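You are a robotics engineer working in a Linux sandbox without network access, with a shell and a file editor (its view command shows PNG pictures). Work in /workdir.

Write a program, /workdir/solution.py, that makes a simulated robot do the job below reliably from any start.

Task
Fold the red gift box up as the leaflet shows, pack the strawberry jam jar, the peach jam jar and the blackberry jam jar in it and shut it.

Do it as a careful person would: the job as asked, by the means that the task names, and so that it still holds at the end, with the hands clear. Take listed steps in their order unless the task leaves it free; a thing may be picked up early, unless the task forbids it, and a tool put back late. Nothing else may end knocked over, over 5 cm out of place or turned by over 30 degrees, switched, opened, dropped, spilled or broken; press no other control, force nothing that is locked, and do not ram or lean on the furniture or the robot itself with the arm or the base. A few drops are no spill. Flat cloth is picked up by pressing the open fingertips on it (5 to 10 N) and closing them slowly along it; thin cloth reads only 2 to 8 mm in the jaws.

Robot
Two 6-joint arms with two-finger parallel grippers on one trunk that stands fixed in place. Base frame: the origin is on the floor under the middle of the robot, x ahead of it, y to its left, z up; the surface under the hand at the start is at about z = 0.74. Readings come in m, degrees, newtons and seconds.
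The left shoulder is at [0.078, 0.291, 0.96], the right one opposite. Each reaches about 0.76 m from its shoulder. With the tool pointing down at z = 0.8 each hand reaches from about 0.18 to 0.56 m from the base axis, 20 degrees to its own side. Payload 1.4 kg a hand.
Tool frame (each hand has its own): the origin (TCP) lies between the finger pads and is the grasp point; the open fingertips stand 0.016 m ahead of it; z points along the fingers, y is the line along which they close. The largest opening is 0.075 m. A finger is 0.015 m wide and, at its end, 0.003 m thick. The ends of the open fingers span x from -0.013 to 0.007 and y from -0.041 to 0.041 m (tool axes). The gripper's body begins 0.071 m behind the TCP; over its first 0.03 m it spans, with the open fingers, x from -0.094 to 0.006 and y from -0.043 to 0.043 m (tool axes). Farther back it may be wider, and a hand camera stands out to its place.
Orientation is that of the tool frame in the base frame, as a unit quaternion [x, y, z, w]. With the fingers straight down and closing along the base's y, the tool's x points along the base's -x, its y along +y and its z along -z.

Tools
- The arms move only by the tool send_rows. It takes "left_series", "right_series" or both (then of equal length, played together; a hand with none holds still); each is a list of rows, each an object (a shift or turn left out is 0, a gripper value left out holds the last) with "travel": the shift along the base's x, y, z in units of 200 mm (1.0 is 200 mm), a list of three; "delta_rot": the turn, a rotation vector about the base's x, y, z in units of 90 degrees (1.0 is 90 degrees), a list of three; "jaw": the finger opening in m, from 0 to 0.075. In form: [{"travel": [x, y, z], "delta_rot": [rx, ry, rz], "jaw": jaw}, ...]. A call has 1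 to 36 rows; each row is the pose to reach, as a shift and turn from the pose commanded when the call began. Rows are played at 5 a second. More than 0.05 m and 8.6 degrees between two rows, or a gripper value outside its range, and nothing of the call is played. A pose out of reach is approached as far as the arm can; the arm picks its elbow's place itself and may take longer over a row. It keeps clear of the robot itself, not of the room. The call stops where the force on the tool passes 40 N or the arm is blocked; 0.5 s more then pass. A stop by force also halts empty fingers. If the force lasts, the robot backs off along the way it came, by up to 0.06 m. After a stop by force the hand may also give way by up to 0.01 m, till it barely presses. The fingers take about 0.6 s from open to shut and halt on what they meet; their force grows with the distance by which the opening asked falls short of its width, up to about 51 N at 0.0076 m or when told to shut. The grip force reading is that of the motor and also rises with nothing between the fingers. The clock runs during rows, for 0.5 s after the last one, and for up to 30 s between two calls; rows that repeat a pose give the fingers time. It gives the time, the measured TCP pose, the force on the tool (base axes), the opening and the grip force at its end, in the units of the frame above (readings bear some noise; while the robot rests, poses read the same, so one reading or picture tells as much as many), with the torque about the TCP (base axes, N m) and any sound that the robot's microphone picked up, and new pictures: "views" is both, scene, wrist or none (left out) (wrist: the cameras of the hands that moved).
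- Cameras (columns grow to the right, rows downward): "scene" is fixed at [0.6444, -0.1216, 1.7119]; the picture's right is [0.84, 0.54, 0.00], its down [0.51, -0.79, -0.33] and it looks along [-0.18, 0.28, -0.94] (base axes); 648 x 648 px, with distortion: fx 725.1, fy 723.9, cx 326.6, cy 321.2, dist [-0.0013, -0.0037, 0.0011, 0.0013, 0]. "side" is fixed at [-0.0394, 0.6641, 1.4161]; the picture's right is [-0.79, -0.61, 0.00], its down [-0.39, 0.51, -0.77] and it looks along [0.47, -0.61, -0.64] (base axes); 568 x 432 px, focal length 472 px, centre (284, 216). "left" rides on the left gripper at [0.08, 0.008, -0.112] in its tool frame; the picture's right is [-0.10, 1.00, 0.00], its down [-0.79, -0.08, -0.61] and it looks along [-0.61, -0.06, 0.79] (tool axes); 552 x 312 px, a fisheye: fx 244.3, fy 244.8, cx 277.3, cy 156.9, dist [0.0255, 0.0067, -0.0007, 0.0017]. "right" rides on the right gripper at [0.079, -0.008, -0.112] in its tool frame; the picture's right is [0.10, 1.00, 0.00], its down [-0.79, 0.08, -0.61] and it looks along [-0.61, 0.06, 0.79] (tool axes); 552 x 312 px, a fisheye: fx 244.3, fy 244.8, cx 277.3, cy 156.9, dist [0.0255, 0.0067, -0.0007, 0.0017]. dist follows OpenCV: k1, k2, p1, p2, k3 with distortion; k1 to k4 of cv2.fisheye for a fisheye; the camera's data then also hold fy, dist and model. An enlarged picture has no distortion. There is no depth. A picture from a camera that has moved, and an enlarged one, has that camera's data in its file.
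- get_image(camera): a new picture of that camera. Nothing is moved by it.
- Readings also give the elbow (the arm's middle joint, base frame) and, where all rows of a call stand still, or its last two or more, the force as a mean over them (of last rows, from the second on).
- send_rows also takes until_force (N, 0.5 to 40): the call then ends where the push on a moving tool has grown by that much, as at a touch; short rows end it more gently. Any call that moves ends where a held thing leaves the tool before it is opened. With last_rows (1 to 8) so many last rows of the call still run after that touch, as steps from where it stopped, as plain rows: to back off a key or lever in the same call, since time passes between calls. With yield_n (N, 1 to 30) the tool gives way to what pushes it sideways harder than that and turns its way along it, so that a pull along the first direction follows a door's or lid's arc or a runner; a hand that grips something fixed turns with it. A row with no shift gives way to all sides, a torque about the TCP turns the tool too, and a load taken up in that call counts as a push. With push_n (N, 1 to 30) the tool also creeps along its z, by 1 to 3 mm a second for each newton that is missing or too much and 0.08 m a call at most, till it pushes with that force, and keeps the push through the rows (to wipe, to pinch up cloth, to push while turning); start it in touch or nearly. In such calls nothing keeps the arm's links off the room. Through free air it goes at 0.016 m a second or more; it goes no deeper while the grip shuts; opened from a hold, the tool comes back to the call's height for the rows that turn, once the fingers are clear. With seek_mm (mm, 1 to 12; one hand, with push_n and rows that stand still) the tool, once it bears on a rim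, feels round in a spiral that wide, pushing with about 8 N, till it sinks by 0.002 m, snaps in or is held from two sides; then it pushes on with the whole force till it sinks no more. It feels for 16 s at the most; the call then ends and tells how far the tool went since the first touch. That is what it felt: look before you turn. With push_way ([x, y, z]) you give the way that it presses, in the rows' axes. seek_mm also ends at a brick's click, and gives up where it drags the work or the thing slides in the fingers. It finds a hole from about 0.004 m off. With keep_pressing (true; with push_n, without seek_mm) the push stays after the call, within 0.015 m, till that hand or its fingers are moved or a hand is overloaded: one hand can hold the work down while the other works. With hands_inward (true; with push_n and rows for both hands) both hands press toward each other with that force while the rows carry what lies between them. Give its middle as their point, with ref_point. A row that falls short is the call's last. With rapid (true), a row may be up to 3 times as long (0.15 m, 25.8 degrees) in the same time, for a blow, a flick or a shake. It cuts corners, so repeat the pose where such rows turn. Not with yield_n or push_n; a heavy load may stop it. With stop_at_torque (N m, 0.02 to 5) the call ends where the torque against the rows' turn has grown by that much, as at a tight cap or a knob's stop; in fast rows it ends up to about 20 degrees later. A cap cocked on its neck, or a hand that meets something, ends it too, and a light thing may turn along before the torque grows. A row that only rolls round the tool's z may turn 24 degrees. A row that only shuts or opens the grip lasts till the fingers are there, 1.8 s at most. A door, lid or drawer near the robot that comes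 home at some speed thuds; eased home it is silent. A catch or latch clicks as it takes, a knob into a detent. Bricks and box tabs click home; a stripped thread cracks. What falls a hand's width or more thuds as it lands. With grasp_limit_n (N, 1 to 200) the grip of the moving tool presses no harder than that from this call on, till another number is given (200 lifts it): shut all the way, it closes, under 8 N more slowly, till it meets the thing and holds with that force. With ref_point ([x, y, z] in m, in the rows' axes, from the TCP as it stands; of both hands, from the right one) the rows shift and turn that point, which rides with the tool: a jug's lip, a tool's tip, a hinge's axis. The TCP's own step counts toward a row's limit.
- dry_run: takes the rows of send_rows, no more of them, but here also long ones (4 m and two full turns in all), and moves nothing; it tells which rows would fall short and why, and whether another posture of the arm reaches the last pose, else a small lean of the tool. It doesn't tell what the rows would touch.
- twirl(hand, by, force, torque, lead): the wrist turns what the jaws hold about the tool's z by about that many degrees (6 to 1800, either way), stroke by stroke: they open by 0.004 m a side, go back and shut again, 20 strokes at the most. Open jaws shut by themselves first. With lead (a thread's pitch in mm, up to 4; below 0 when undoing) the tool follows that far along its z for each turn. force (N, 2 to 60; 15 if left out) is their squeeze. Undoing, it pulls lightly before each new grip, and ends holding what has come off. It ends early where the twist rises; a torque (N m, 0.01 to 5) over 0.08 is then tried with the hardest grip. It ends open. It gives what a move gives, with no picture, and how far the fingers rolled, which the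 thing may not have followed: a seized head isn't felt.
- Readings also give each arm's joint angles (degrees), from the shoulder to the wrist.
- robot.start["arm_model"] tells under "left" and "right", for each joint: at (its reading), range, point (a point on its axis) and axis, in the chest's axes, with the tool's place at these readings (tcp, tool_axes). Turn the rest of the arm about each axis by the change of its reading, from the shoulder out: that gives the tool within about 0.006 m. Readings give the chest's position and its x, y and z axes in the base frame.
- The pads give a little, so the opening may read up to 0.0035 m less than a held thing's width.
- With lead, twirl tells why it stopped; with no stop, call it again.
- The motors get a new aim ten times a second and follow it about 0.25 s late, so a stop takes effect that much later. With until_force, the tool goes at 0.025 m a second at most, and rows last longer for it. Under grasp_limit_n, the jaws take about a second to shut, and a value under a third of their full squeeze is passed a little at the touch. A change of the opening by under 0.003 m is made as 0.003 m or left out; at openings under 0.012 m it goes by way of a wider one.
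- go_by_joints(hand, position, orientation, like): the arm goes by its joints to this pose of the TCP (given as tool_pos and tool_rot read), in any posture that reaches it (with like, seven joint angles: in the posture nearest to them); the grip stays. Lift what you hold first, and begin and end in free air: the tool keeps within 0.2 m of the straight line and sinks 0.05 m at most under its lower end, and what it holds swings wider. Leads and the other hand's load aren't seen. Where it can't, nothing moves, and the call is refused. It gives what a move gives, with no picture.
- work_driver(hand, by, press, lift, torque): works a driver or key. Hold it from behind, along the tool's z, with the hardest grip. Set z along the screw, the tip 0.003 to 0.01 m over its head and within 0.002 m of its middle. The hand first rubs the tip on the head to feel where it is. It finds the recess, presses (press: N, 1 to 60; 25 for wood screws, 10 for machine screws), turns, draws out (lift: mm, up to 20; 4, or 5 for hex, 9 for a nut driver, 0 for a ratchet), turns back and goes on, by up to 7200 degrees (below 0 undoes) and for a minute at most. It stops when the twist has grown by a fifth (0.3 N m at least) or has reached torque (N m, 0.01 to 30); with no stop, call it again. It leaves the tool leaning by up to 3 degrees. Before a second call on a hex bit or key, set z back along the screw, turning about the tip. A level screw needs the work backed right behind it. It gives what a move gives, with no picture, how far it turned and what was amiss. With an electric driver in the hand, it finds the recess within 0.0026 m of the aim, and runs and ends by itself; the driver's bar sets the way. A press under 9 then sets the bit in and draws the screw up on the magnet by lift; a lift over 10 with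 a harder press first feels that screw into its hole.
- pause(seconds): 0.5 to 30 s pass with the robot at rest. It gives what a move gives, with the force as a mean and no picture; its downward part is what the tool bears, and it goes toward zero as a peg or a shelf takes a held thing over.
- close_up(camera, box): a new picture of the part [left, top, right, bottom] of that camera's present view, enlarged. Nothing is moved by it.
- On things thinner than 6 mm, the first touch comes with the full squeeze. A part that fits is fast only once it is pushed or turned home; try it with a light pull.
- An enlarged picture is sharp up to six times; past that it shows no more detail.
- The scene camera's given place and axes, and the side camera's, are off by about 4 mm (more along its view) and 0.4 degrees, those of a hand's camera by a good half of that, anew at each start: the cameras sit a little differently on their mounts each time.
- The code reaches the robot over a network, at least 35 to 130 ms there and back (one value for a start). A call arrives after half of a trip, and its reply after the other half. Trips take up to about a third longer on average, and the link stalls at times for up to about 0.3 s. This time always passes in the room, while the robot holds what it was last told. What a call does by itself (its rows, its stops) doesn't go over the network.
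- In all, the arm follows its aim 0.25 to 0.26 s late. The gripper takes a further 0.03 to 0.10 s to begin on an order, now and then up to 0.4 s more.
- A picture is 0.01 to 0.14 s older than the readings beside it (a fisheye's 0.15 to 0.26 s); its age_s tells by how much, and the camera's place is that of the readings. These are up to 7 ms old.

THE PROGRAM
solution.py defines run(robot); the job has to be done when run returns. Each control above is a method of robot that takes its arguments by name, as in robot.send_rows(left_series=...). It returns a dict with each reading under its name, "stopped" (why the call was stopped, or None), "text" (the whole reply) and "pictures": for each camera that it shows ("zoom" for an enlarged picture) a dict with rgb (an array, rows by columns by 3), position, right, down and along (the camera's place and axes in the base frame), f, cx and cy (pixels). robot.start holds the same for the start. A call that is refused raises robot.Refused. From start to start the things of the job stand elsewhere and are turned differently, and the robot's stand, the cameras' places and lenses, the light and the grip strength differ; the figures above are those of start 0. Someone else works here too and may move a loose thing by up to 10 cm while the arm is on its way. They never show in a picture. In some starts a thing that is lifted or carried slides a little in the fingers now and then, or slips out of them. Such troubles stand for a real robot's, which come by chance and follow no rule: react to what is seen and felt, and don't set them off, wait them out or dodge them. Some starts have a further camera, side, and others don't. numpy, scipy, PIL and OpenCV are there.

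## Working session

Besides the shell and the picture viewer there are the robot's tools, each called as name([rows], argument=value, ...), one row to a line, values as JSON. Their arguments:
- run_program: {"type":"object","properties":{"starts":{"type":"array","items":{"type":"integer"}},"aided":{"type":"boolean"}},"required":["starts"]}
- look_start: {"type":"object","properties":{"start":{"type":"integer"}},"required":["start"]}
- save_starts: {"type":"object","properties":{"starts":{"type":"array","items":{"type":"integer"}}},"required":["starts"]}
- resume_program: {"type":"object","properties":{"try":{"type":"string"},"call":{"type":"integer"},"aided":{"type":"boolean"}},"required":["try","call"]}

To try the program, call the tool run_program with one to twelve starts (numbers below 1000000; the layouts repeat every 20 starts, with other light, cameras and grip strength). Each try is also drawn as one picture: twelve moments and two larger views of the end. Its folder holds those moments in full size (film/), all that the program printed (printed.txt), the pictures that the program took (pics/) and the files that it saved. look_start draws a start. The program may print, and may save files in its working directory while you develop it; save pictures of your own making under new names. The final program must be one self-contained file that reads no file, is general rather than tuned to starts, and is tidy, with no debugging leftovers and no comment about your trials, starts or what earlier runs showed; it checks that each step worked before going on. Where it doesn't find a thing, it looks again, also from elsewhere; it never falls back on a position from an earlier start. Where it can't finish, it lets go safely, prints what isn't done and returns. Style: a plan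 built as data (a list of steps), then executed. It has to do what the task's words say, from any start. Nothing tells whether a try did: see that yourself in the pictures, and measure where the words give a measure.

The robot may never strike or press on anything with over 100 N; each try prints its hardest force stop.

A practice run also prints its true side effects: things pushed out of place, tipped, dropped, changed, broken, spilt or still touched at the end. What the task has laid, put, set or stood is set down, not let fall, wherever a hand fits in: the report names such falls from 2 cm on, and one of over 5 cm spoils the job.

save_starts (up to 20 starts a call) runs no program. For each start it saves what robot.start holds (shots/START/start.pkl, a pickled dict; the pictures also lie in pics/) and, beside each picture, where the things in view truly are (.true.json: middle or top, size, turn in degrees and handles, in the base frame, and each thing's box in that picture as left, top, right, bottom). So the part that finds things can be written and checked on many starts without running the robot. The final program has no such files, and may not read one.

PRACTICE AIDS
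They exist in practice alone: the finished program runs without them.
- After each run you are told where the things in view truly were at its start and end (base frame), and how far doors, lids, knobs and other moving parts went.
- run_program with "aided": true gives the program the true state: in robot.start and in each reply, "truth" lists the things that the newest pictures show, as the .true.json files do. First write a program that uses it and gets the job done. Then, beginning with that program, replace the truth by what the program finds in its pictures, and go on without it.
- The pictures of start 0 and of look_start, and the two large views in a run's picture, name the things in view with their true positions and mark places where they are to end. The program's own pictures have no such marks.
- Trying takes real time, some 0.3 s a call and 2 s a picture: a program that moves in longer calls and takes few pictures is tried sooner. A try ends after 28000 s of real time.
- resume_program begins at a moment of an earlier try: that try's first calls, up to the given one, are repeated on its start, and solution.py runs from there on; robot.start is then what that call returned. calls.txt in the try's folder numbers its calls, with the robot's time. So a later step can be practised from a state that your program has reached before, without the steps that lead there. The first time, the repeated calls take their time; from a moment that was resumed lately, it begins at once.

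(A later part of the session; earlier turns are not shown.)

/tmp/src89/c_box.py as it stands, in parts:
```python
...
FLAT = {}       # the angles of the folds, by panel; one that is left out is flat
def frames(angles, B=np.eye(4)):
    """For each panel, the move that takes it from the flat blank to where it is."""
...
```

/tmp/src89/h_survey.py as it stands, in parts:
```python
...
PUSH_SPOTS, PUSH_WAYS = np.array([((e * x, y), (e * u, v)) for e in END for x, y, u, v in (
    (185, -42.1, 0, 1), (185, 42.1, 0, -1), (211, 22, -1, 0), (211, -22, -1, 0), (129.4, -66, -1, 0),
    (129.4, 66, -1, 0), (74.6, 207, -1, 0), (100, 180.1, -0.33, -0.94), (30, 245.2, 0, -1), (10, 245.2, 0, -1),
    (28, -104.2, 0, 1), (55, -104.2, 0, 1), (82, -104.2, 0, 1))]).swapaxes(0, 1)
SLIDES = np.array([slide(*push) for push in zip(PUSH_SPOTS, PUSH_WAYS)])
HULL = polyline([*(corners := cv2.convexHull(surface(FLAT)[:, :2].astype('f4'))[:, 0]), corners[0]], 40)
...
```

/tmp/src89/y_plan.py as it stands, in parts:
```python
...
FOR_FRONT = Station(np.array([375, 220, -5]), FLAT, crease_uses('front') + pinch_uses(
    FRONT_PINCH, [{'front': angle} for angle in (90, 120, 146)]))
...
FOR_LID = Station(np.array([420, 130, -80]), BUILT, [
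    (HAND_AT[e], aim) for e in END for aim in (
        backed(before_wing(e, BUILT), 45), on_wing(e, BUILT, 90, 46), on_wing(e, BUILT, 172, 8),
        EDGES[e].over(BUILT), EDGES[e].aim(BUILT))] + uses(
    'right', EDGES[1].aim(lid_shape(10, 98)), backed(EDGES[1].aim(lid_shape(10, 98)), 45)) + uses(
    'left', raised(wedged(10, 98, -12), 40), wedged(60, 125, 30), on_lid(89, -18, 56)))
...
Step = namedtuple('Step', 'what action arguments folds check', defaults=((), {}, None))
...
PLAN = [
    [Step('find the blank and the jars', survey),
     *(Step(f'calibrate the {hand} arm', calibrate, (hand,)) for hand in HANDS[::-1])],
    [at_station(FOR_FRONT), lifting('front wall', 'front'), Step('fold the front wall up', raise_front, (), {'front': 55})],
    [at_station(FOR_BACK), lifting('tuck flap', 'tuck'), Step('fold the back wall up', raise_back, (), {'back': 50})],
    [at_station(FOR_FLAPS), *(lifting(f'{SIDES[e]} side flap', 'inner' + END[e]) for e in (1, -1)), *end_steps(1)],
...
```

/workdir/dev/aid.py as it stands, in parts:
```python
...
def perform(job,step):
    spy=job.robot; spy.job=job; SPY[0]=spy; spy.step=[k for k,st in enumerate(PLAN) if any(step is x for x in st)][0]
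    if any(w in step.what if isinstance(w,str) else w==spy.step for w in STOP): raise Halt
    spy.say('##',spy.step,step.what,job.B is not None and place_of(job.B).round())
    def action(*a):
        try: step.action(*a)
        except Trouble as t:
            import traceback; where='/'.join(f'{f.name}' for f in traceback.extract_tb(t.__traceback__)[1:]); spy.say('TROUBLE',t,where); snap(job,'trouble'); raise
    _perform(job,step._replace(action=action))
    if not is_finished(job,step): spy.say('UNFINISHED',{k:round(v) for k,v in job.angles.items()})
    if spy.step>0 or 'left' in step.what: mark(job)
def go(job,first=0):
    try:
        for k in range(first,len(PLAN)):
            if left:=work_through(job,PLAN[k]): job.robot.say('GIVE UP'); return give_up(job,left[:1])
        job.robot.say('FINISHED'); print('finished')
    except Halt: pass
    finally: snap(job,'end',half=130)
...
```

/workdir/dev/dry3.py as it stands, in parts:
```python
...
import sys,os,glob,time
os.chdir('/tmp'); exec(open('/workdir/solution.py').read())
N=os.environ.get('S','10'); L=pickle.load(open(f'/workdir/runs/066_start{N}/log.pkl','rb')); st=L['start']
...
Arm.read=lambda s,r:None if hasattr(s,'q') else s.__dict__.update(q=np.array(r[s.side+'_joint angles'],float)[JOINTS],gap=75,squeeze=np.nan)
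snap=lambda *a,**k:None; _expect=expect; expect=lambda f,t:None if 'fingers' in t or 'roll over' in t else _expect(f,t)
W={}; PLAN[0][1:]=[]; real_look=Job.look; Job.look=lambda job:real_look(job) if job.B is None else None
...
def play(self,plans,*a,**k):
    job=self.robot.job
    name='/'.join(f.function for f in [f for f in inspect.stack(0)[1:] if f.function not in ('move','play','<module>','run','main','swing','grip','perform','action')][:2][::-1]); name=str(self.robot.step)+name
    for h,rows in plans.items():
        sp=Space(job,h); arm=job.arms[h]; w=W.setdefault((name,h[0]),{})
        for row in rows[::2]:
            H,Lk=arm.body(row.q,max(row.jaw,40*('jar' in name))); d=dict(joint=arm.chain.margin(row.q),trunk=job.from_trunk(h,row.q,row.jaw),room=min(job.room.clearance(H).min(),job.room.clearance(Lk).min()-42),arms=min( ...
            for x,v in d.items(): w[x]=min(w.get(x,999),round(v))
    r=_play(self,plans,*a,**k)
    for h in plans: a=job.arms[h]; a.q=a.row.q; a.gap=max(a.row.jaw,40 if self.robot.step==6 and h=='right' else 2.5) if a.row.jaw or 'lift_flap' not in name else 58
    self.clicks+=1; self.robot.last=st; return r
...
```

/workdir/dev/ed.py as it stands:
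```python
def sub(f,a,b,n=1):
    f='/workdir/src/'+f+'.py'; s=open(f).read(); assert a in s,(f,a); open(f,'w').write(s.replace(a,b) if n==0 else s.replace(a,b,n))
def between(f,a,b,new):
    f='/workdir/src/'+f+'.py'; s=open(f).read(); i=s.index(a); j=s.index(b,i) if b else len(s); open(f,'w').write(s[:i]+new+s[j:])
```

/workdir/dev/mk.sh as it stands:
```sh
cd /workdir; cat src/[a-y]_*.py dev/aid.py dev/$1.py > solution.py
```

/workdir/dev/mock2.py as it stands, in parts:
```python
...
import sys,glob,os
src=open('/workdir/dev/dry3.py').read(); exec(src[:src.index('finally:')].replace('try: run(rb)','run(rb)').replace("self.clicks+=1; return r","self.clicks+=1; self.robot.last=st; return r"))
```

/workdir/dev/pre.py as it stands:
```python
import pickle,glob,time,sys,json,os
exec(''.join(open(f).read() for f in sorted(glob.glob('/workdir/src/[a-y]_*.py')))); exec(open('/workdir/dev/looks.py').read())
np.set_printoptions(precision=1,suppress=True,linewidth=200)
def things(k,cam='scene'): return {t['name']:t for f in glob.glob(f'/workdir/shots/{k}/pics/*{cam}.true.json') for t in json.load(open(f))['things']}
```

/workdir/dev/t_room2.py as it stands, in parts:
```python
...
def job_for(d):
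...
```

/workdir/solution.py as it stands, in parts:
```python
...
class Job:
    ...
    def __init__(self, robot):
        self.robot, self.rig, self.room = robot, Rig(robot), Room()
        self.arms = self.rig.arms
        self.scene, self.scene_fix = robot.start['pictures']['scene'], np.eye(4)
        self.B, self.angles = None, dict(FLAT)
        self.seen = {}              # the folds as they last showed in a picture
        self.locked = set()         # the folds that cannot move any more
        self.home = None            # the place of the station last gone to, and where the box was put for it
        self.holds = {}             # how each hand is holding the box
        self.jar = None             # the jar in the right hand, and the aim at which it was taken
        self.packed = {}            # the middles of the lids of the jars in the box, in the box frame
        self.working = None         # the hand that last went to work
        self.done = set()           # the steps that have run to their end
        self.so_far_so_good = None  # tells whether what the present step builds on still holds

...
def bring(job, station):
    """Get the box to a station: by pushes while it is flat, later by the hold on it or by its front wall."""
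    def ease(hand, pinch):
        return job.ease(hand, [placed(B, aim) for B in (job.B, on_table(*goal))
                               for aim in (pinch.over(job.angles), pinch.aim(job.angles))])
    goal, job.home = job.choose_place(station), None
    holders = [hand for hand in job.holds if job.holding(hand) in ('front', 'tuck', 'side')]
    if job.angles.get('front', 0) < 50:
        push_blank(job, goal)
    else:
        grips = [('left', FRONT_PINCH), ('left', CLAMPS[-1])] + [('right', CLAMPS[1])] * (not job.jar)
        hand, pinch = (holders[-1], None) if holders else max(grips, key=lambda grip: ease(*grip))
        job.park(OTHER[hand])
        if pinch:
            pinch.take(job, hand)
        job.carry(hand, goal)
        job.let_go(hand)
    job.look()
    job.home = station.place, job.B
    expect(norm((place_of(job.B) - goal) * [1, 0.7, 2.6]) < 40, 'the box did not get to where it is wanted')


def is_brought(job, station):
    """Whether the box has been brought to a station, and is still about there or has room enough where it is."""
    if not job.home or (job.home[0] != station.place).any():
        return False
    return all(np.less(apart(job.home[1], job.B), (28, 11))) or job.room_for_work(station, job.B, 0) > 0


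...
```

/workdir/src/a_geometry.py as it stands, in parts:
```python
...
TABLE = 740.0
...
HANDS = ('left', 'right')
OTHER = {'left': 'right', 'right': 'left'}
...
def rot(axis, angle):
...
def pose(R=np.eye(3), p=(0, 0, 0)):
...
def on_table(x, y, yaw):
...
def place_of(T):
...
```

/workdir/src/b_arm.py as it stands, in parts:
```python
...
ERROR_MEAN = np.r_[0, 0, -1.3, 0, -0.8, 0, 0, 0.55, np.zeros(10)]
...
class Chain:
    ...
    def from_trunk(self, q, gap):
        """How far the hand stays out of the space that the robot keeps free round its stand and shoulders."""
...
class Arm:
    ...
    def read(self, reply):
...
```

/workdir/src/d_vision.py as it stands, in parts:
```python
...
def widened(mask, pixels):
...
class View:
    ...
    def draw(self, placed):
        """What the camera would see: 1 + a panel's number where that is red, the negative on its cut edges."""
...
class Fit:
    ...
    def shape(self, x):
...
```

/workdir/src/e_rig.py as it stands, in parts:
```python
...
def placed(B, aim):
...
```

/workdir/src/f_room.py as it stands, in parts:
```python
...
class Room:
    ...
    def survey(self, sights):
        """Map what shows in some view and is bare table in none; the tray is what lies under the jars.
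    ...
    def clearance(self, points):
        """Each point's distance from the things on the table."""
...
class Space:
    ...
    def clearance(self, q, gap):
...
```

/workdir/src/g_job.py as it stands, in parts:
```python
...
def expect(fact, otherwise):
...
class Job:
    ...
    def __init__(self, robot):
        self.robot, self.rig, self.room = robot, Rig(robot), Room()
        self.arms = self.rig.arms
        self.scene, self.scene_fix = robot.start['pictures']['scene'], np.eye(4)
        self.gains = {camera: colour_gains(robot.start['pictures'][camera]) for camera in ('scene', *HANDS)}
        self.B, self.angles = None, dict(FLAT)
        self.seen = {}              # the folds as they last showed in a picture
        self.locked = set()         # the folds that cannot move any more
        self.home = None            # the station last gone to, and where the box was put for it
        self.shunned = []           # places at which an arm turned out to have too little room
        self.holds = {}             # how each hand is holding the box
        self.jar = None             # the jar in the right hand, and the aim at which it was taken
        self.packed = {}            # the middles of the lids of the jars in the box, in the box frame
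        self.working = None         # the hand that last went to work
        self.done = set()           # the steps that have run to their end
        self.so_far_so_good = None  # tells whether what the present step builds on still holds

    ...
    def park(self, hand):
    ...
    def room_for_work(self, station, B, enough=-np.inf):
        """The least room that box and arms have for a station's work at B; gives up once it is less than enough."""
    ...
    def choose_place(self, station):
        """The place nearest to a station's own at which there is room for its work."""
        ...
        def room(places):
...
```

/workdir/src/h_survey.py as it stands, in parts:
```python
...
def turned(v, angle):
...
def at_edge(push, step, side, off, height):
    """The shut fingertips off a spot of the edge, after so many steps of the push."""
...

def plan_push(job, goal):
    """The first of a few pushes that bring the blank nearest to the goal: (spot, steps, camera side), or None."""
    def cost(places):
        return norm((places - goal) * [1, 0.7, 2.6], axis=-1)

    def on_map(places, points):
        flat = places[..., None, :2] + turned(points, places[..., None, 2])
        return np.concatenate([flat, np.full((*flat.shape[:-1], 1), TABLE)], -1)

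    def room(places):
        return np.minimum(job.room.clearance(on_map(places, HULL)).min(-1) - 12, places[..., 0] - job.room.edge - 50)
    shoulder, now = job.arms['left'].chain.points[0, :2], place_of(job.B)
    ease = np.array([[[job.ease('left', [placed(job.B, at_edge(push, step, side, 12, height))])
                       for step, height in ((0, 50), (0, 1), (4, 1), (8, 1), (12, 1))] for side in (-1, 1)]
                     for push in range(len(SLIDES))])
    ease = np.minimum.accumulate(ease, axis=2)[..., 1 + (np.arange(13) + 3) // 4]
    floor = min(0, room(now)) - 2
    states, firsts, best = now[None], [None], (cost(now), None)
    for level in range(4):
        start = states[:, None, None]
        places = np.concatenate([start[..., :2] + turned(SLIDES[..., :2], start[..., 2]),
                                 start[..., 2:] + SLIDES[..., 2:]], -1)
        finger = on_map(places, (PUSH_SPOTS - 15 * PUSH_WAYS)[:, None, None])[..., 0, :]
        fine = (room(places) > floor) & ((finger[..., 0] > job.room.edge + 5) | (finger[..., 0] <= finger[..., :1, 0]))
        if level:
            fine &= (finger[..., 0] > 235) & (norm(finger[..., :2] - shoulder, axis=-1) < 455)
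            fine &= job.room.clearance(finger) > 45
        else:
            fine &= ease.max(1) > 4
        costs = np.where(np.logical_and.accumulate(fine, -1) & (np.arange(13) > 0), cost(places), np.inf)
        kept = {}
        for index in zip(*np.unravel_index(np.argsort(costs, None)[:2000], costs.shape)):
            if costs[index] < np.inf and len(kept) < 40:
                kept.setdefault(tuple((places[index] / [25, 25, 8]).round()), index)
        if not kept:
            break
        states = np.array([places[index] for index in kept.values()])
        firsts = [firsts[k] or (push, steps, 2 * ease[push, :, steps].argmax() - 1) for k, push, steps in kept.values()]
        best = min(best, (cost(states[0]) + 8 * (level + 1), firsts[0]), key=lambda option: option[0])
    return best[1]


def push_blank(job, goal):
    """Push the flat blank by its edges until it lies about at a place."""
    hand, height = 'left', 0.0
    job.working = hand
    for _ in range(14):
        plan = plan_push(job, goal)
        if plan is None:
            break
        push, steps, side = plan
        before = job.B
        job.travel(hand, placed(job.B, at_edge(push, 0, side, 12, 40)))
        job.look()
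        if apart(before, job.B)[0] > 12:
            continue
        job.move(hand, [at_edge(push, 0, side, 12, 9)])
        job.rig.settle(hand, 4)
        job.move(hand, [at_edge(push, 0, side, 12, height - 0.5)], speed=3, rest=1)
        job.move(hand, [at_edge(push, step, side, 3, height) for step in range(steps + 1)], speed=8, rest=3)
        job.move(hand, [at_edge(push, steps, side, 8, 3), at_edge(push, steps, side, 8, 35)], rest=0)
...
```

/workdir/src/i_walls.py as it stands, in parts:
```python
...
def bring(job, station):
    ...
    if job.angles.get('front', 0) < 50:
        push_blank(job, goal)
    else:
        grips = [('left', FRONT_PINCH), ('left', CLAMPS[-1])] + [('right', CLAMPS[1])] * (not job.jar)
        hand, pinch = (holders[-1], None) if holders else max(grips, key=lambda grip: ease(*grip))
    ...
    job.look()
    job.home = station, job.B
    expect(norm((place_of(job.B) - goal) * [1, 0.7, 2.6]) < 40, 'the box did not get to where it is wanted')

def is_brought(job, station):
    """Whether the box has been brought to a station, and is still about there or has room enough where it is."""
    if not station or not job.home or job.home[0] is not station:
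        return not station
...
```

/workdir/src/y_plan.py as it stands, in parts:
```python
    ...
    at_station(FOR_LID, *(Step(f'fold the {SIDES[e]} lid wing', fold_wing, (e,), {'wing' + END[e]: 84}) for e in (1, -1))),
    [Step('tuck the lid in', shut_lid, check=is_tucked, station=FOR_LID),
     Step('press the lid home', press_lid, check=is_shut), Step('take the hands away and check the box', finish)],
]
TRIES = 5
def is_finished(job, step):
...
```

```bash
cd /workdir; python3 - <<'E'
exec(open('dev/ed.py').read())
sub('i_walls',"or job.home[0] is not station:","or (job.home[0] != station.place).any():")
sub('i_walls',"job.home = station, job.B","job.home = station.place, job.B")
sub('g_job',"# the station last gone to, and","# the place of the station last gone to, and")
sub('y_plan','''    [Step('tuck the lid in', shut_lid, check=is_tucked, station=FOR_LID),
     Step('press the lid home', press_lid, check=is_shut), Step('take the hands away and check the box', finish)],
''','''    [Step('tuck the lid in', shut_lid, check=is_tucked, station=FOR_LID), Step('press the lid home', press_lid, check=is_shut)],
    [Step('take the hands away and check the box', finish)],
''')
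s=open('dev/aid.py').read()
s=s.replace("; spy.step=[k for k,st in enumerate(PLAN) if any(step is x for x in st)][0]","").replace("            if left:=work_through","            job.robot.step=k\n            if left:=work_through")
s=s.replace("    if not is_finished(job,step): spy.say","    if not is_finished(job,step): spy.say")
open('dev/aid.py','w').write(s)
s=open('dev/dry3.py').read().replace("job.from_trunk(h,row.q,row.jaw)","arm.chain.from_trunk(row.q,row.jaw)").replace("'roll over' in t","'roll over' in t or 'way of the lid' in t")
open('dev/dry3.py','w').write(s)
E
sh dev/mk.sh x2; (S=10 python3 dev/dry3.py 2>&1 | tail -12)
```

```text
finished
2work_through/lift_flap l {'room': 0}; 6work_through/take_jar r {'room': 0}; 
1[373.224.-4.] 2[395.175.-24.] 3[374.225.-90.] 4[398.202.-89.] 5[385.100.-90.] 7[420.160.-80.]
sim 717 s, cpu 21 s
```

```bash
cd /workdir; for p in "16 17" "11 0" "7 2"; do set -- $p; (mkdir -p /tmp/d$1; sed "s#os.chdir('/tmp')#os.chdir('/tmp/d$1')#" dev/dry3.py > /tmp/d$1/d.py; S=$1 python3 /tmp/d$1/d.py 2>&1 | tail -4 | sed "s/^/$1: /") & (mkdir -p /tmp/d$2; sed "s#os.chdir('/tmp')#os.chdir('/tmp/d$2')#" dev/dry3.py > /tmp/d$2/d.py; S=$2 python3 /tmp/d$2/d.py 2>&1 | tail -4| sed "s/^/$2: /"); wait; done
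```

```text
17: finished
17: 6work_through/take_jar r {'trunk': -11, 'room': 0}; 6take_jar/pinch r {'trunk': -10}; 7work_through/fold_wing r {'room': -8}; 
17: 1[337.208.-4.] 2[365.115.-14.] 3[374.225.-90.] 4[387.202.-94.] 5[385.100.-90.] 7[420.160.-80.]
17: sim 712 s, cpu 24 s
16: finished
16: 6work_through/take_jar r {'room': 0}; 
16: 1[386.223.-8.] 2[395.160.-24.] 3[384.225.-90.] 4[398.202.-89.] 5[385.100.-90.] 7[420.160.-80.]
16: sim 779 s, cpu 24 s
0: finished
0: 1push_blank/travel l {'trunk': 1}; 1bring/push_blank l {'trunk': 0}; 6work_through/take_jar r {'room': 0}; 
0: 1[375.217.-6.] 2[395.160.-24.] 3[374.225.-90.] 4[398.202.-89.] 5[385.100.-90.] 7[420.160.-80.]
0: sim 679 s, cpu 19 s
11: finished
11: 6work_through/take_jar r {'room': 0}; 
11: 1[364.222.-4.] 2[385.160.-19.] 3[374.225.-90.] 4[398.202.-89.] 5[385.100.-90.] 7[420.160.-80.]
11: sim 698 s, cpu 20 s
2: finished
2: 6work_through/take_jar r {'room': 0}; 
2: 1[376.220.-5.] 2[395.160.-24.] 3[374.225.-90.] 4[398.202.-89.] 5[385.100.-90.] 7[420.160.-80.]
2: sim 728 s, cpu 22 s
7: finished
7: 1approach/travel l {'trunk': -14}; 1raise_front/take l {'trunk': -13}; 5park/travel l {'room': 0}; 6work_through/take_jar r {'room': 0}; 9park/travel l {'room': 0}; 
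7: 1[334.272.-14.] 2[394.160.-24.] 3[374.225.-90.] 4[398.202.-89.] 5[385.100.-90.] 7[420.160.-80.]
7: sim 796 s, cpu 28 s
```

```bash
cd /workdir; grep "^##\|TROUB\|UNFIN" /tmp/d7/log.txt | head -12;  grep "^##\|TROUB\|UNFIN" /tmp/d17/log.txt | head -8; grep -c "bring/push_blank" /tmp/d7/log.txt; grep "push_blank/travel" /tmp/d7/log.txt | cut -c1-120
```

```text
## 0 find the blank and the jars False
## 1 move the box to where the hands can work on it [ 303.  162. -142.]
TROUBLE the box did not get to where it is wanted bring/<lambda>/expect
UNFINISHED {}
## 1 lift the front wall off the table [334. 272. -14.]
## 1 fold the front wall up [334. 272. -14.]
## 2 move the box to where the hands can work on it [334. 272. -14.]
## 2 lift the tuck flap off the table [394. 160. -24.]
## 2 fold the back wall up [394. 160. -24.]
## 3 move the box to where the hands can work on it [394. 160. -24.]
## 3 lift the right side flap off the table [374. 225. -90.]
## 3 lift the left side flap off the table [374. 225. -90.]
## 0 find the blank and the jars False
## 1 move the box to where the hands can work on it [ 275.   93. -108.]
## 1 lift the front wall off the table [337. 208.  -4.]
## 1 fold the front wall up [337. 208.  -4.]
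## 2 move the box to where the hands can work on it [337. 208.  -4.]
## 2 lift the tuck flap off the table [365. 115. -14.]
## 2 fold the back wall up [365. 115. -14.]
## 3 move the box to where the hands can work on it [365. 115. -14.]
0
```

```bash
cd /workdir; cat > dev/t_push.py <<'E'
__name__="x"; exec(open("/workdir/dev/st.py").read()); exec(open('/workdir/dev/t_room2.py').read())
D={int(d.split('start')[1])%20:d for r in ('089','066') for d in sorted(glob.glob(f'/workdir/runs/{r}_start*'))}
def layout(n):
    _,job,S=job_for(D[n]); v=S[1][0]; blank=widened(v.draw(frames(FLAT,job.B))!=0,3); job.room.survey([(w,widened(a,24)|blank) for w,a in S]); return job
def simulate(job,rng,trace=False):
    goal=job.choose_place(FOR_FRONT); n=0
    for n in range(14):
        plan=plan_push(job,goal)
        if plan is None: break
        push,steps,side=plan; x,y,yaw=SLIDES[push,steps]; k=rng.normal(1,.15)
        job.B=job.B@pose(rot(Z,yaw*k+rng.normal(0,1.5)),(x+rng.normal(0,3),y+rng.normal(0,3),0))
        if trace: print(PUSH_SPOTS[push],steps,place_of(job.B))
    return n,place_of(job.B),goal,job.room_for_work(FOR_FRONT,job.B)
if sys.argv[1:]:
  for n in map(int,sys.argv[1:]):
    if n not in D: continue
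    job=layout(n); B=job.B; out=[]
    for seed in range(4):
        rng=np.random.default_rng(seed+n*10); job.B=B; job.arms['left'].errors=ERROR_MEAN+np.r_[rng.normal(0,10),rng.normal(0,6),np.zeros(16)]
        k,p,g,r=simulate(job,rng); out.append('%d:(%d,%d,%d)%s%d'%(k,*p,'!!' if r<0 else ' ',r))
    print(n,place_of(B).round(),job.room.edge,*out,flush=True)
E
(python3 dev/t_push.py 0 1 2 3 4 5 6 7 8 9 > /tmp/a.txt 2>&1 & python3 dev/t_push.py 10 11 12 13 14 15 16 17 18 19 > /tmp/b.txt 2>&1; wait); cat /tmp/a.txt /tmp/b.txt
```

```text
0 [405. 141. -24.] 220 4:(370,213,-4) 8 2:(365,219,-4) 8 2:(375,216,-4) 8 3:(370,225,-4) 8
1 [374. 309. -71.] 180 4:(374,215,-7) 8 4:(382,224,-2) 8 4:(376,216,-4) 8 9:(380,211,-6) 8
2 [441. 166. -67.] 280 11:(372,220,-9) 8 6:(373,214,-2) 8 7:(371,217,-3) 8 5:(375,216,-3) 8
3 [399. 249. -96.] 225 13:(281,42,-46)!!-13 5:(375,215,-5) 8 5:(375,213,-10) 8 13:(279,99,-46)!!-13
4 [ 378.  305. -105.] 230 4:(374,220,-9) 8 5:(376,219,-5) 8 4:(376,219,-6) 8 5:(378,222,-5) 8
5 [362. 128. -64.] 170 8:(383,218,-5) 8 6:(376,232,-9) 8 6:(370,213,-3) 8 5:(379,227,-9) 8
6 [414. 181. -36.] 280 5:(377,219,-4) 8 3:(380,227,-4) 8 8:(369,224,-5) 8 3:(380,211,-1) 8
7 [ 304.  162. -142.] 170 7:(364,215,-3) 8 5:(375,220,-2) 8 5:(385,216,-7) 8 6:(378,218,-3) 8
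8 [337. 249. -86.] 235 9:(377,222,-4) 8 7:(370,219,-5) 8 8:(373,226,-4) 8 5:(376,216,-3) 8
9 [362.  80. -97.] 180 7:(383,221,-8) 8 8:(377,221,0) 8 8:(383,217,-3) 8 8:(375,222,-4) 8
10 [355. 129. -94.] 185 5:(367,211,-7) 8 6:(375,221,-4) 8 8:(374,219,-2) 8 5:(367,227,-3) 8
11 [294. 156. -94.] 165 4:(368,220,-6) 8 4:(365,221,-7) 8 6:(368,221,-2) 8 6:(356,224,-3) 8
12 [305. 145. -99.] 165 4:(371,228,-8) 8 5:(373,213,-5) 8 5:(370,219,-3) 8 5:(376,215,-5) 8
13 [400. 348. -70.] 230 4:(381,217,-7) 8 5:(373,212,-3) 8 5:(372,226,-6) 8 5:(372,220,-1) 8
14 [ 407.  240. -102.] 225 5:(371,211,-5) 8 4:(378,227,-1) 8 4:(368,212,-3) 8 6:(375,231,-1) 8
15 [309. 215. -96.] 170 6:(373,223,-5) 8 5:(375,220,-3) 8 5:(372,228,-7) 8 5:(371,229,-6) 8
16 [473. 194. -76.] 330 4:(436,144,-18) 8 13:(383,252,-32)!!-13 12:(388,221,-3) 8 6:(383,221,-6) 8
17 [ 275.   92. -108.] 145 6:(325,215,-5) 8 8:(328,219,-4) 5 7:(329,230,0) 8 6:(332,221,-4) 6
18 [405. 250. -96.] 225 5:(371,210,0) 8 5:(383,225,-7) 8 11:(372,210,-6) 8 9:(368,224,-3) 8
19 [ 408.  231. -115.] 220 7:(379,220,1) 8 6:(367,216,-5) 8 6:(379,211,-2) 8 5:(374,214,-6) 8
```

```bash
cd /workdir; cat > /tmp/t.py <<'E'
import sys; sys.argv=sys.argv[:1]; exec(open('/workdir/dev/t_push.py').read())
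for n,seed in ((3,0),(16,1)):
    job=layout(n); rng=np.random.default_rng(seed+n*10); job.arms['left'].errors=ERROR_MEAN+np.r_[rng.normal(0,10),rng.normal(0,6),np.zeros(16)]
    print(n,place_of(job.B),job.arms['left'].errors[:2]); t=time.process_time(); print(simulate(job,rng,True),time.process_time()-t)
E
python3 /tmp/t.py
```

```text
3 [398.7 248.6 -96.4] [15.7  4.5]
[-185.    42.1] 7 [370.9 229.4 -78.5]
[-211.   22.] 2 [380.4 200.5 -74.7]
[-100.   180.1] 12 [287.4  77.1 -51.1]
[ 74.6 207. ] 2 [289.2  82.9 -43.9]
[ 74.6 207. ] 1 [284.   80.9 -41.2]
[-74.6 207. ] 1 [281.6  76.5 -45.2]
[-100.   180.1] 2 [270.8  51.1 -40.7]
[-74.6 207. ] 1 [269.8  49.8 -43.7]
[-74.6 207. ] 1 [276.4  44.  -46.4]
[ 74.6 207. ] 2 [268.3  50.8 -39.6]
[-74.6 207. ] 1 [271.2  47.  -42.1]
[-74.6 207. ] 1 [276.3  44.1 -45.6]
[ 74.6 207. ] 1 [273.4  49.3 -42.2]
[-74.6 207. ] 1 [281.9  42.  -46.2]
(13, array([281.9,  42. , -46.2]), array([375, 220,  -5]), np.float64(-13.0)) 6.790911801
16 [472.9 194.2 -75.9] [19.2  7.5]
[129.4 -66. ] 2 [465.6 217.2 -83.1]
[-185.    42.1] 12 [424.1 163.1 -43.6]
[129.4 -66. ] 4 [399.1 195.5 -55.9]
[-100.   180.1] 1 [393.6 180.7 -54.3]
[-185.    42.1] 2 [390.6 174.7 -50. ]
[-74.6 207. ] 1 [397.6 169.  -52.5]
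[-185.    42.1] 1 [392.7 168.7 -49.3]
[-74.6 207. ] 1 [395.  172.3 -52.1]
[-100.   180.1] 1 [393.6 163.2 -49.9]
[  55.  -104.2] 2 [411.5 180.  -47.6]
[129.4  66. ] 2 [397.3 205.3 -43.4]
[129.4  66. ] 1 [386.2 216.7 -41.4]
[  82.  -104.2] 3 [407.7 236.2 -34. ]
[129.4  66. ] 2 [383.3 252.9 -32.4]
(13, array([383.3, 252.9, -32.4]), array([385, 220,  -5]), np.float64(-13.0)) 7.162938534
```

```bash
cd /workdir; python3 - <<'E'
exec(open('dev/ed.py').read())
between('h_survey',"def plan_push(job, goal):","def push_blank",'''def plan_push(job, goal):
    """The first of a few pushes that bring the blank nearest to the goal: (hand, spot, steps, camera side), or None."""
    def cost(places):
        return norm((places - goal) * [1, 0.7, 2.6], axis=-1)

    def on_map(places, points):
        flat = places[..., None, :2] + turned(points, places[..., None, 2])
        return np.concatenate([flat, np.full((*flat.shape[:-1], 1), TABLE)], -1)

    def room(places):
        return np.minimum(job.room.clearance(on_map(places, HULL)).min(-1) - 12, places[..., 0] - job.room.edge - 50)

    @lru_cache(maxsize=None)
    def ease(place, hand, push, side, step):
        return job.ease(hand, [placed(on_table(*place), at_edge(push, step, side, 12, height))
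                               for height in ((1,) if step else (1, 50))])

    def pushers(place, push, steps, needed):
        return ((hand, push, steps, side) for hand, side in product(HANDS, (-1, 1))
                if all(ease(tuple(place), hand, push, side, step) > needed for step in range(0, steps + 4, 4)))
    now = place_of(job.B)
    states, firsts, best, floor = now[None], [None], (cost(now), None), min(0, room(now)) - 2
    for level in range(5):
        start = states[:, None, None]
        places = np.concatenate([start[..., :2] + turned(SLIDES[..., :2], start[..., 2]),
                                 start[..., 2:] + SLIDES[..., 2:]], -1)
        finger = on_map(places, (PUSH_SPOTS - 15 * PUSH_WAYS)[:, None, None])[..., 0, :]
        fine = (room(places) > floor) & ((finger[..., 0] > job.room.edge + 5) | (finger[..., 0] <= finger[..., :1, 0]))
        costs = np.where(np.logical_and.accumulate(fine, -1) & (np.arange(13) > 0), cost(places), np.inf)
        kept = {}
        for k, push, steps in zip(*np.unravel_index(np.argsort(costs, None)[:2000], costs.shape)):
            place = places[k, push, steps]
            cell = tuple((place / [25, 25, 8]).round())
            if costs[k, push, steps] < np.inf and len(kept) < 40 and cell not in kept:
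                if how := next(pushers(states[k], push, steps, 10 if level else 4), None):
                    kept[cell] = place, firsts[k] or how
        if not kept or best[0] < 8 * (level + 1):
            break
        states, firsts = np.array([place for place, _ in kept.values()]), [first for _, first in kept.values()]
        best = min(best, (cost(states[0]) + 8 * (level + 1), firsts[0]), key=lambda option: option[0])
    return best[1]


''')
sub('h_survey','''    hand, height = 'left', 0.0
    job.working = hand
''','''    height = 0.0
''')
sub('h_survey','''        push, steps, side = plan
        before = job.B
''','''        hand, push, steps, side = plan
        before, job.working = job.B, hand
        job.park(OTHER[hand])
''')
s=open('dev/t_push.py').read()
s=s.replace("push,steps,side=plan;","hand,push,steps,side=plan; R+=hand=='right';").replace("n=0\n","n=R=0\n").replace("return n,place","return n+R/10,place").replace("'%d:(%d","'%.1f:(%d").replace("print(PUSH_SPOTS","print(hand,PUSH_SPOTS").replace("*out,flush","*out,'%.0fs'%time.process_time(),flush")
open('dev/t_push.py','w').write(s)
E
(python3 dev/t_push.py 0 1 2 3 4 5 6 7 8 9 > /tmp/a.txt 2>&1 & python3 dev/t_push.py 10 11 12 13 14 15 16 17 18 19 > /tmp/b.txt 2>&1; wait); cat /tmp/a.txt /tmp/b.txt
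```

```text
0 [405. 141. -24.] 220 3.0:(363,221,-6) 8 3.0:(375,218,-5) 8 3.0:(373,217,-1) 8 3.0:(370,225,-4) 8 13s
1 [374. 309. -71.] 180 4.0:(374,215,-7) 8 4.0:(378,221,-5) 8 4.0:(379,225,-2) 8 4.0:(375,216,-6) 8 34s
2 [441. 166. -67.] 280 6.0:(384,216,-7) 8 5.0:(378,217,0) 8 5.0:(370,216,-7) 8 5.0:(372,216,-4) 8 65s
3 [399. 249. -96.] 225 6.0:(372,209,-6) 8 4.0:(370,212,-4) 8 5.0:(377,223,-7) 8 4.0:(379,224,-3) 8 92s
4 [ 378.  305. -105.] 230 5.0:(382,221,-2) 8 5.0:(376,219,-5) 8 5.0:(375,213,-5) 8 5.0:(372,220,-5) 8 121s
5 [362. 128. -64.] 170 8.1:(376,225,-6) 8 4.1:(384,223,-6) 8 6.0:(370,213,-3) 8 4.1:(375,215,-4) 8 156s
6 [414. 181. -36.] 280 4.0:(373,219,-4) 8 3.0:(381,221,-5) 8 4.0:(377,220,-3) 8 3.0:(377,213,-5) 8 174s
7 [ 304.  162. -142.] 170 6.0:(379,223,-8) 8 5.0:(375,220,-2) 8 5.0:(385,216,-7) 8 6.0:(375,219,-5) 8 219s
8 [337. 249. -86.] 235 5.0:(366,223,-5) 8 4.0:(379,226,-2) 8 5.0:(368,218,-6) 8 4.0:(371,218,-4) 8 251s
9 [362.  80. -97.] 180 4.1:(373,219,-4) 8 4.1:(366,227,-4) 8 6.1:(371,215,-3) 8 5.1:(374,221,-7) 8 294s
10 [355. 129. -94.] 185 5.0:(368,223,-6) 8 4.0:(374,228,-11) 8 4.0:(377,228,-6) 8 6.1:(372,221,0) 8 33s
11 [294. 156. -94.] 165 4.0:(368,220,-6) 8 4.0:(365,221,-7) 8 6.0:(368,221,-2) 8 5.0:(358,221,-4) 8 65s
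12 [305. 145. -99.] 165 4.0:(371,228,-8) 8 4.0:(366,224,-3) 8 5.0:(370,219,-3) 8 4.0:(371,219,-6) 8 98s
13 [400. 348. -70.] 230 3.0:(373,225,-8) 8 5.0:(376,213,-6) 8 5.0:(372,226,-6) 8 4.0:(376,224,-4) 8 118s
14 [ 407.  240. -102.] 225 4.0:(376,228,-2) 8 4.0:(375,222,-4) 8 5.0:(375,208,-3) 8 5.0:(364,229,-5) 8 149s
15 [309. 215. -96.] 170 5.0:(367,220,-3) 8 4.0:(370,228,-3) 8 4.0:(375,223,-8) 8 4.0:(377,214,-4) 8 179s
16 [473. 194. -76.] 330 6.0:(395,224,-8) 8 5.0:(379,228,-6) 8 5.0:(378,224,-7) 8 7.0:(392,216,-5) 8 228s
17 [ 275.   92. -108.] 145 5.0:(326,227,-1) 8 4.0:(329,221,-2) 8 4.0:(328,224,-7) 8 5.0:(333,208,-4) 7 294s
18 [405. 250. -96.] 225 5.0:(366,213,-7) 8 7.0:(374,230,-6) 8 6.0:(380,214,-3) 8 5.0:(371,222,-6) 8 339s
19 [ 408.  231. -115.] 220 7.0:(376,217,0) 8 5.0:(375,218,-1) 8 6.0:(376,209,-3) 8 5.0:(379,212,-6) 8 391s
```

```bash
cd /workdir; python3 - <<'E'
exec(open('dev/ed.py').read())
sub('i_walls','''        push_blank(job, goal)
''','''        push_blank(job, goal)
        job.park('right')
''')
sub('i_walls','''    job.home = station.place, job.B
    expect(norm((place_of(job.B) - goal) * [1, 0.7, 2.6]) < 40, 'the box did not get to where it is wanted')
''','''    expect(norm((place_of(job.B) - goal) * [1, 0.7, 2.6]) < 40 or job.room_for_work(station, job.B, -5) > -5,
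           'the box did not get to where it is wanted')
    job.home = station.place, job.B
''')
E
cat > dev/dry.sh <<'E'
cd /workdir; for s in "$@"; do (mkdir -p /tmp/d$s; sed "s#os.chdir('/tmp')#os.chdir('/tmp/d$s')#;s#/tmp/dry.pkl#/tmp/d$s/dry.pkl#" dev/dry3.py > /tmp/d$s/d.py; S=$s python3 /tmp/d$s/d.py 2>&1 | tail -6 | sed "s/^/$s: /") & done; wait
E
sh dev/mk.sh x2; sh dev/dry.sh 7 9; rm -rf /tmp/src90; cp -r src /tmp/src90
```

```text
9: finished
9: 2work_through/lift_flap l {'room': 1}; 6work_through/take_jar r {'room': 0}; 
9: 1[381.224.-7.] 2[395.160.-24.] 3[374.225.-90.] 4[398.202.-89.] 5[385.100.-90.] 7[420.160.-80.]
9: sim 715 s, cpu 33 s
7: finished
7: 5park/travel l {'room': 0}; 6work_through/take_jar r {'room': 0}; 9park/travel l {'room': 0}; 
7: 1[370.221.-5.] 2[395.160.-24.] 3[374.225.-90.] 4[398.202.-89.] 5[385.100.-90.] 7[420.160.-80.]
7: sim 720 s, cpu 42 s
```

run_program(starts=[20,22,27,30,31,33,36,37,26,28,32,38], aided=true)

```text
start 20: the program ran to its end; ended at 1078 s after 588 calls; force stops 0; side effects: none; picture: runs/092_start20/film.png
truly, at the start (base frame, m): red gift box middle [0.411, 0.134, 0.741], turned -24.0 degrees; strawberry jam jar middle [0.351, -0.158, 0.761], turned -77.0 degrees; red gift box inside top [0.413, 0.138, 0.743], turned -24.0 degrees; peach jam jar middle [0.424, -0.141, 0.761], turned -77.0 degrees; blackberry jam jar middle [0.497, -0.125, 0.761], turned -77.0 degrees; red gift box left front ear middle [0.283, 0.111, 0.741], turned to -0.0 degrees (shut 90.0, open 0.0); red gift box front wall middle [0.38, 0.066, 0.741], turned to 0.0 degrees (shut 90.0, open 0.0); red gift box left outer wall middle [0.301, 0.183, 0.741], turned to -0.0 degrees (shut 90.0, open 0.0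); red gift box left wall top middle [0.272, 0.197, 0.741], turned to -0.0 degrees (shut 90.0, open 0.0); red gift box left inner wall middle [0.243, 0.21, 0.741], turned to -0.0 degrees (shut 90.0, open 0.0); red gift box left back ear middle [0.343, 0.246, 0.741], turned to 0.0 degrees (shut 90.0, open 0.0); red gift box back wall middle [0.442, 0.203, 0.741], turned to -0.0 degrees (shut 90.0, open 0.0); red gift box right front ear middle [0.479, 0.023, 0.741], turned to -0.0 degrees (shut 90.0, open 0.0); red gift box right outer wall middle [0.52, 0.085, 0.741], turned to -0.0 degrees (shut 90.0, open 0.0); red gift box left lid wing middle [0.381, 0.311, 0.741], turned to 0.0 degrees (shut 90.0, open 0.0); red gift box lid middle [0.472, 0.271, 0.741], turned to -0.0 degrees (shut 90.0, open 0.0)
truly, at the end (base frame, m): red gift box middle [0.413, 0.157, 0.741], turned -80.0 degrees; strawberry jam jar middle [0.423, 0.11, 0.76], turned -24.0 degrees; red gift box inside top [0.417, 0.157, 0.743], turned -80.0 degrees; peach jam jar middle [0.414, 0.159, 0.76], turned -25.0 degrees; blackberry jam jar middle [0.406, 0.203, 0.76], turned -24.0 degrees; red gift box left wall top middle [0.398, 0.243, 0.8], turned to 80.8 degrees (shut 90.0, open 0.0); red gift box left front ear middle [0.371, 0.238, 0.769], turned to 89.4 degrees (shut 90.0, open 0.0); red gift box left lid wing middle [0.401, 0.236, 0.776], turned to 89.0 degrees (shut 90.0, open 0.0); red gift box left outer wall middle [0.397, 0.246, 0.771], turned to 89.6 degrees (shut 90.0, open 0.0); red gift box left inner wall middle [0.398, 0.239, 0.772], turned to 98.4 degrees (shut 90.0, open 0.0); red gift box left back ear middle [0.423, 0.247, 0.768], turned to 89.4 degrees (shut 90.0, open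 0.0); red gift box lid middle [0.413, 0.157, 0.797], turned to 91.5 degrees (shut 90.0, open 0.0); red gift box front wall middle [0.366, 0.149, 0.77], turned to 89.1 degrees (shut 90.0, open 0.0); red gift box tuck flap middle [0.369, 0.149, 0.77], turned to 88.1 degrees (shut 90.0, open 0.0); red gift box back wall middle [0.458, 0.164, 0.771], turned to 91.3 degrees (shut 90.0, open 0.0); red gift box right wall top middle [0.428, 0.07, 0.8], turned to 82.6 degrees (shut 90.0, open 0.0)
truly, parts that move: red gift box left front ear turns from 90 (shut) to 0 (open) degrees: -0 at the start, -37.2 to 172 on the way, 89.4 at the end; red gift box front wall turns from 90 (shut) to 0 (open) degrees: 0 at the start, 0 to 152.5 on the way, 89.1 at the end; red gift box left outer wall turns from 90 (shut) to 0 (open) degrees: -0 at the start, -0.2 to 90.7 on the way, 89.6 at the end; red gift box left wall top turns from 90 (shut) to 0 (open) degrees: -0 at the start, -1.2 to 98.9 on the way, 80.8 at the end; red gift box left inner wall turns from 90 (shut) to 0 (open) degrees: -0 at the start, -0 to 110.9 on the way, 98.4 at the end; red gift box left back ear turns from 90 (shut) to 0 (open) degrees: 0 at the start, -1.3 to 169.4 on the way, 89.4 at the end; red gift box back wall turns from 90 (shut) to 0 (open) degrees: -0 at the start, -0.1 to 138 on the way, 91.3 at the end; red gift box right front ear turns from 90 (shut) to 0 (open) degrees: -0 at the start, -37.2 to 172 on the way, 89.4 at the end
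Could not fold the left lid wing: the box does not stay put.
finished

start 22: the program ran to its end; ended at 982 s after 536 calls; force stops 0; side effects: none; picture: runs/092_start22/film.png
truly, at the start (base frame, m): red gift box middle [0.44, 0.172, 0.741], turned -67.0 degrees; strawberry jam jar middle [0.418, -0.182, 0.761], turned -86.0 degrees; red gift box inside top [0.444, 0.174, 0.743], turned -67.0 degrees; peach jam jar middle [0.493, -0.178, 0.761], turned -86.0 degrees; blackberry jam jar middle [0.568, -0.173, 0.761], turned -86.0 degrees; red gift box front wall middle [0.371, 0.143, 0.741], turned to 0.0 degrees (shut 90.0, open 0.0); red gift box right front ear middle [0.414, 0.045, 0.741], turned to -0.0 degrees (shut 90.0, open 0.0); red gift box left front ear middle [0.33, 0.243, 0.741], turned to -0.0 degrees (shut 90.0, open 0.0); red gift box right outer wall middle [0.487, 0.062, 0.741], turned to -0.0 degrees (shut 90.0, open 0.0); red gift box left outer wall middle [0.393, 0.283, 0.741], turned to -0.0 degrees (shut 90.0, open 0.0); red gift box right wall top middle [0.5, 0.032, 0.741], turned to -0.0 degrees (shut 90.0, open 0.0); red gift box left wall top middle [0.381, 0.313, 0.741], turned to -0.0 degrees (shut 90.0, open 0.0); red gift box back wall middle [0.51, 0.202, 0.741], turned to -0.0 degrees (shut 90.0, open 0.0); red gift box right inner wall middle [0.512, 0.003, 0.741], turned to -0.0 degrees (shut 90.0, open 0.0); red gift box left inner wall middle [0.368, 0.342, 0.741], turned to -0.0 degrees (shut 90.0, open 0.0); red gift box right back ear middle [0.55, 0.102, 0.741], turned to 0.0 degrees (shut 90.0, open 0.0)
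truly, at the end (base frame, m): red gift box middle [0.406, 0.156, 0.741], turned -80.0 degrees; strawberry jam jar middle [0.415, 0.11, 0.76], turned -31.0 degrees; red gift box inside top [0.41, 0.157, 0.743], turned -80.0 degrees; peach jam jar middle [0.409, 0.155, 0.76], turned -30.0 degrees; blackberry jam jar middle [0.4, 0.201, 0.76], turned -28.0 degrees; red gift box left wall top middle [0.391, 0.243, 0.8], turned to 80.3 degrees (shut 90.0, open 0.0); red gift box left front ear middle [0.365, 0.238, 0.769], turned to 89.4 degrees (shut 90.0, open 0.0); red gift box left outer wall middle [0.391, 0.246, 0.771], turned to 89.6 degrees (shut 90.0, open 0.0); red gift box left inner wall middle [0.392, 0.239, 0.772], turned to 98.9 degrees (shut 90.0, open 0.0); red gift box left lid wing middle [0.394, 0.235, 0.776], turned to 89.5 degrees (shut 90.0, open 0.0); red gift box left back ear middle [0.417, 0.247, 0.768], turned to 89.4 degrees (shut 90.0, open 0.0)
truly, parts that move: red gift box front wall turns from 90 (shut) to 0 (open) degrees: 0 at the start, 0 to 152.7 on the way, 89.1 at the end; red gift box right front ear turns from 90 (shut) to 0 (open) degrees: -0 at the start, -39.3 to 172 on the way, 89.4 at the end; red gift box left front ear turns from 90 (shut) to 0 (open) degrees: -0 at the start, -39.3 to 172 on the way, 89.4 at the end; red gift box right outer wall turns from 90 (shut) to 0 (open) degrees: -0 at the start, -0.2 to 90.5 on the way, 89.6 at the end; red gift box left outer wall turns from 90 (shut) to 0 (open) degrees: -0 at the start, -1.8 to 90.7 on the way, 89.6 at the end; red gift box right wall top turns from 90 (shut) to 0 (open) degrees: -0 at the start, -1 to 98.5 on the way, 82.3 at the end; red gift box left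 wall top turns from 90 (shut) to 0 (open) degrees: -0 at the start, -1.4 to 97.7 on the way, 80.3 at the end; red gift box back wall turns from 90 (shut) to 0 (open) degrees: -0 at the start, -0.2 to 137.9 on the way, 91.3 at the end
finished

start 27: the program ran to its end; ended at 1232 s after 825 calls; force stops 0; side effects: none; picture: runs/092_start27/film.png
truly, at the start (base frame, m): red gift box middle [0.313, 0.168, 0.741], turned -142.0 degrees; strawberry jam jar middle [0.318, -0.261, 0.761], turned -91.0 degrees; red gift box inside top [0.315, 0.165, 0.743], turned -142.0 degrees; peach jam jar middle [0.393, -0.263, 0.761], turned -91.0 degrees; blackberry jam jar middle [0.468, -0.264, 0.761], turned -91.0 degrees; red gift box back wall middle [0.359, 0.108, 0.741], turned to -0.0 degrees (shut 90.0, open 0.0); tasting jar tray middle [0.393, -0.263, 0.746], turned -91.0 degrees; red gift box right back ear middle [0.273, 0.044, 0.741], turned to 0.0 degrees (shut 90.0, open 0.0); red gift box right outer wall middle [0.218, 0.095, 0.741], turned to -0.0 degrees (shut 90.0, open 0.0); red gift box lid middle [0.404, 0.05, 0.741], turned to -0.0 degrees (shut 90.0, open 0.0); red gift box right wall top middle [0.192, 0.075, 0.741], turned to -0.0 degrees (shut 90.0, open 0.0); red gift box right lid wing middle [0.325, -0.011, 0.741], turned to 0.0 degrees (shut 90.0, open 0.0); red gift box front wall middle [0.267, 0.227, 0.741], turned to 0.0 degrees (shut 90.0, open 0.0); red gift box right front ear middle [0.183, 0.161, 0.741], turned to -0.0 degrees (shut 90.0, open 0.0); red gift box left back ear middle [0.443, 0.175, 0.741], turned to 0.0 degrees (shut 90.0, open 0.0); red gift box right inner wall middle [0.168, 0.056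, 0.741], turned to -0.0 degrees (shut 90.0, open 0.0)
truly, at the end (base frame, m): red gift box middle [0.382, 0.114, 0.741], turned -88.0 degrees; strawberry jam jar middle [0.322, -0.258, 0.761], turned -100.0 degrees; red gift box inside top [0.386, 0.114, 0.743], turned -88.0 degrees; peach jam jar middle [0.393, -0.263, 0.761], turned -91.0 degrees; blackberry jam jar middle [0.468, -0.264, 0.761], turned -91.0 degrees; tasting jar tray middle [0.393, -0.263, 0.746], turned -91.0 degrees; red gift box left lid wing middle [0.425, 0.216, 0.844], turned to -1.3 degrees (shut 90.0, open 0.0); red gift box left wall top middle [0.38, 0.202, 0.8], turned to 82.1 degrees (shut 90.0, open 0.0); red gift box left front ear middle [0.353, 0.201, 0.769], turned to 89.4 degrees (shut 90.0, open 0.0); washing basket middle [0.6, -0.51, 0.79], turned -90.0 degrees; green t-shirt middle [0.603, -0.501, 0.776], its own corners (two of the hem, then the upper outer ends) [[0.524, -0.505, 0.745], [0.596, -0.497, 0.745], [0.652, -0.599, 0.745], [0.548, -0.424, 0.745]], the middle of its top edge [0.687, -0.524, 0.749], 20% lying open; red gift box left outer wall middle [0.38, 0.205, 0.771], turned to 89.6 degrees (shut 90.0, open 0.0); red gift box left inner wall middle [0.38, 0.198, 0.772], turned to 97.1 degrees (shut 90.0, open 0.0); red gift box left back ear middle [0.407, 0.203, 0.769], turned to 89.4 degrees (shut 90.0, open 0.0)
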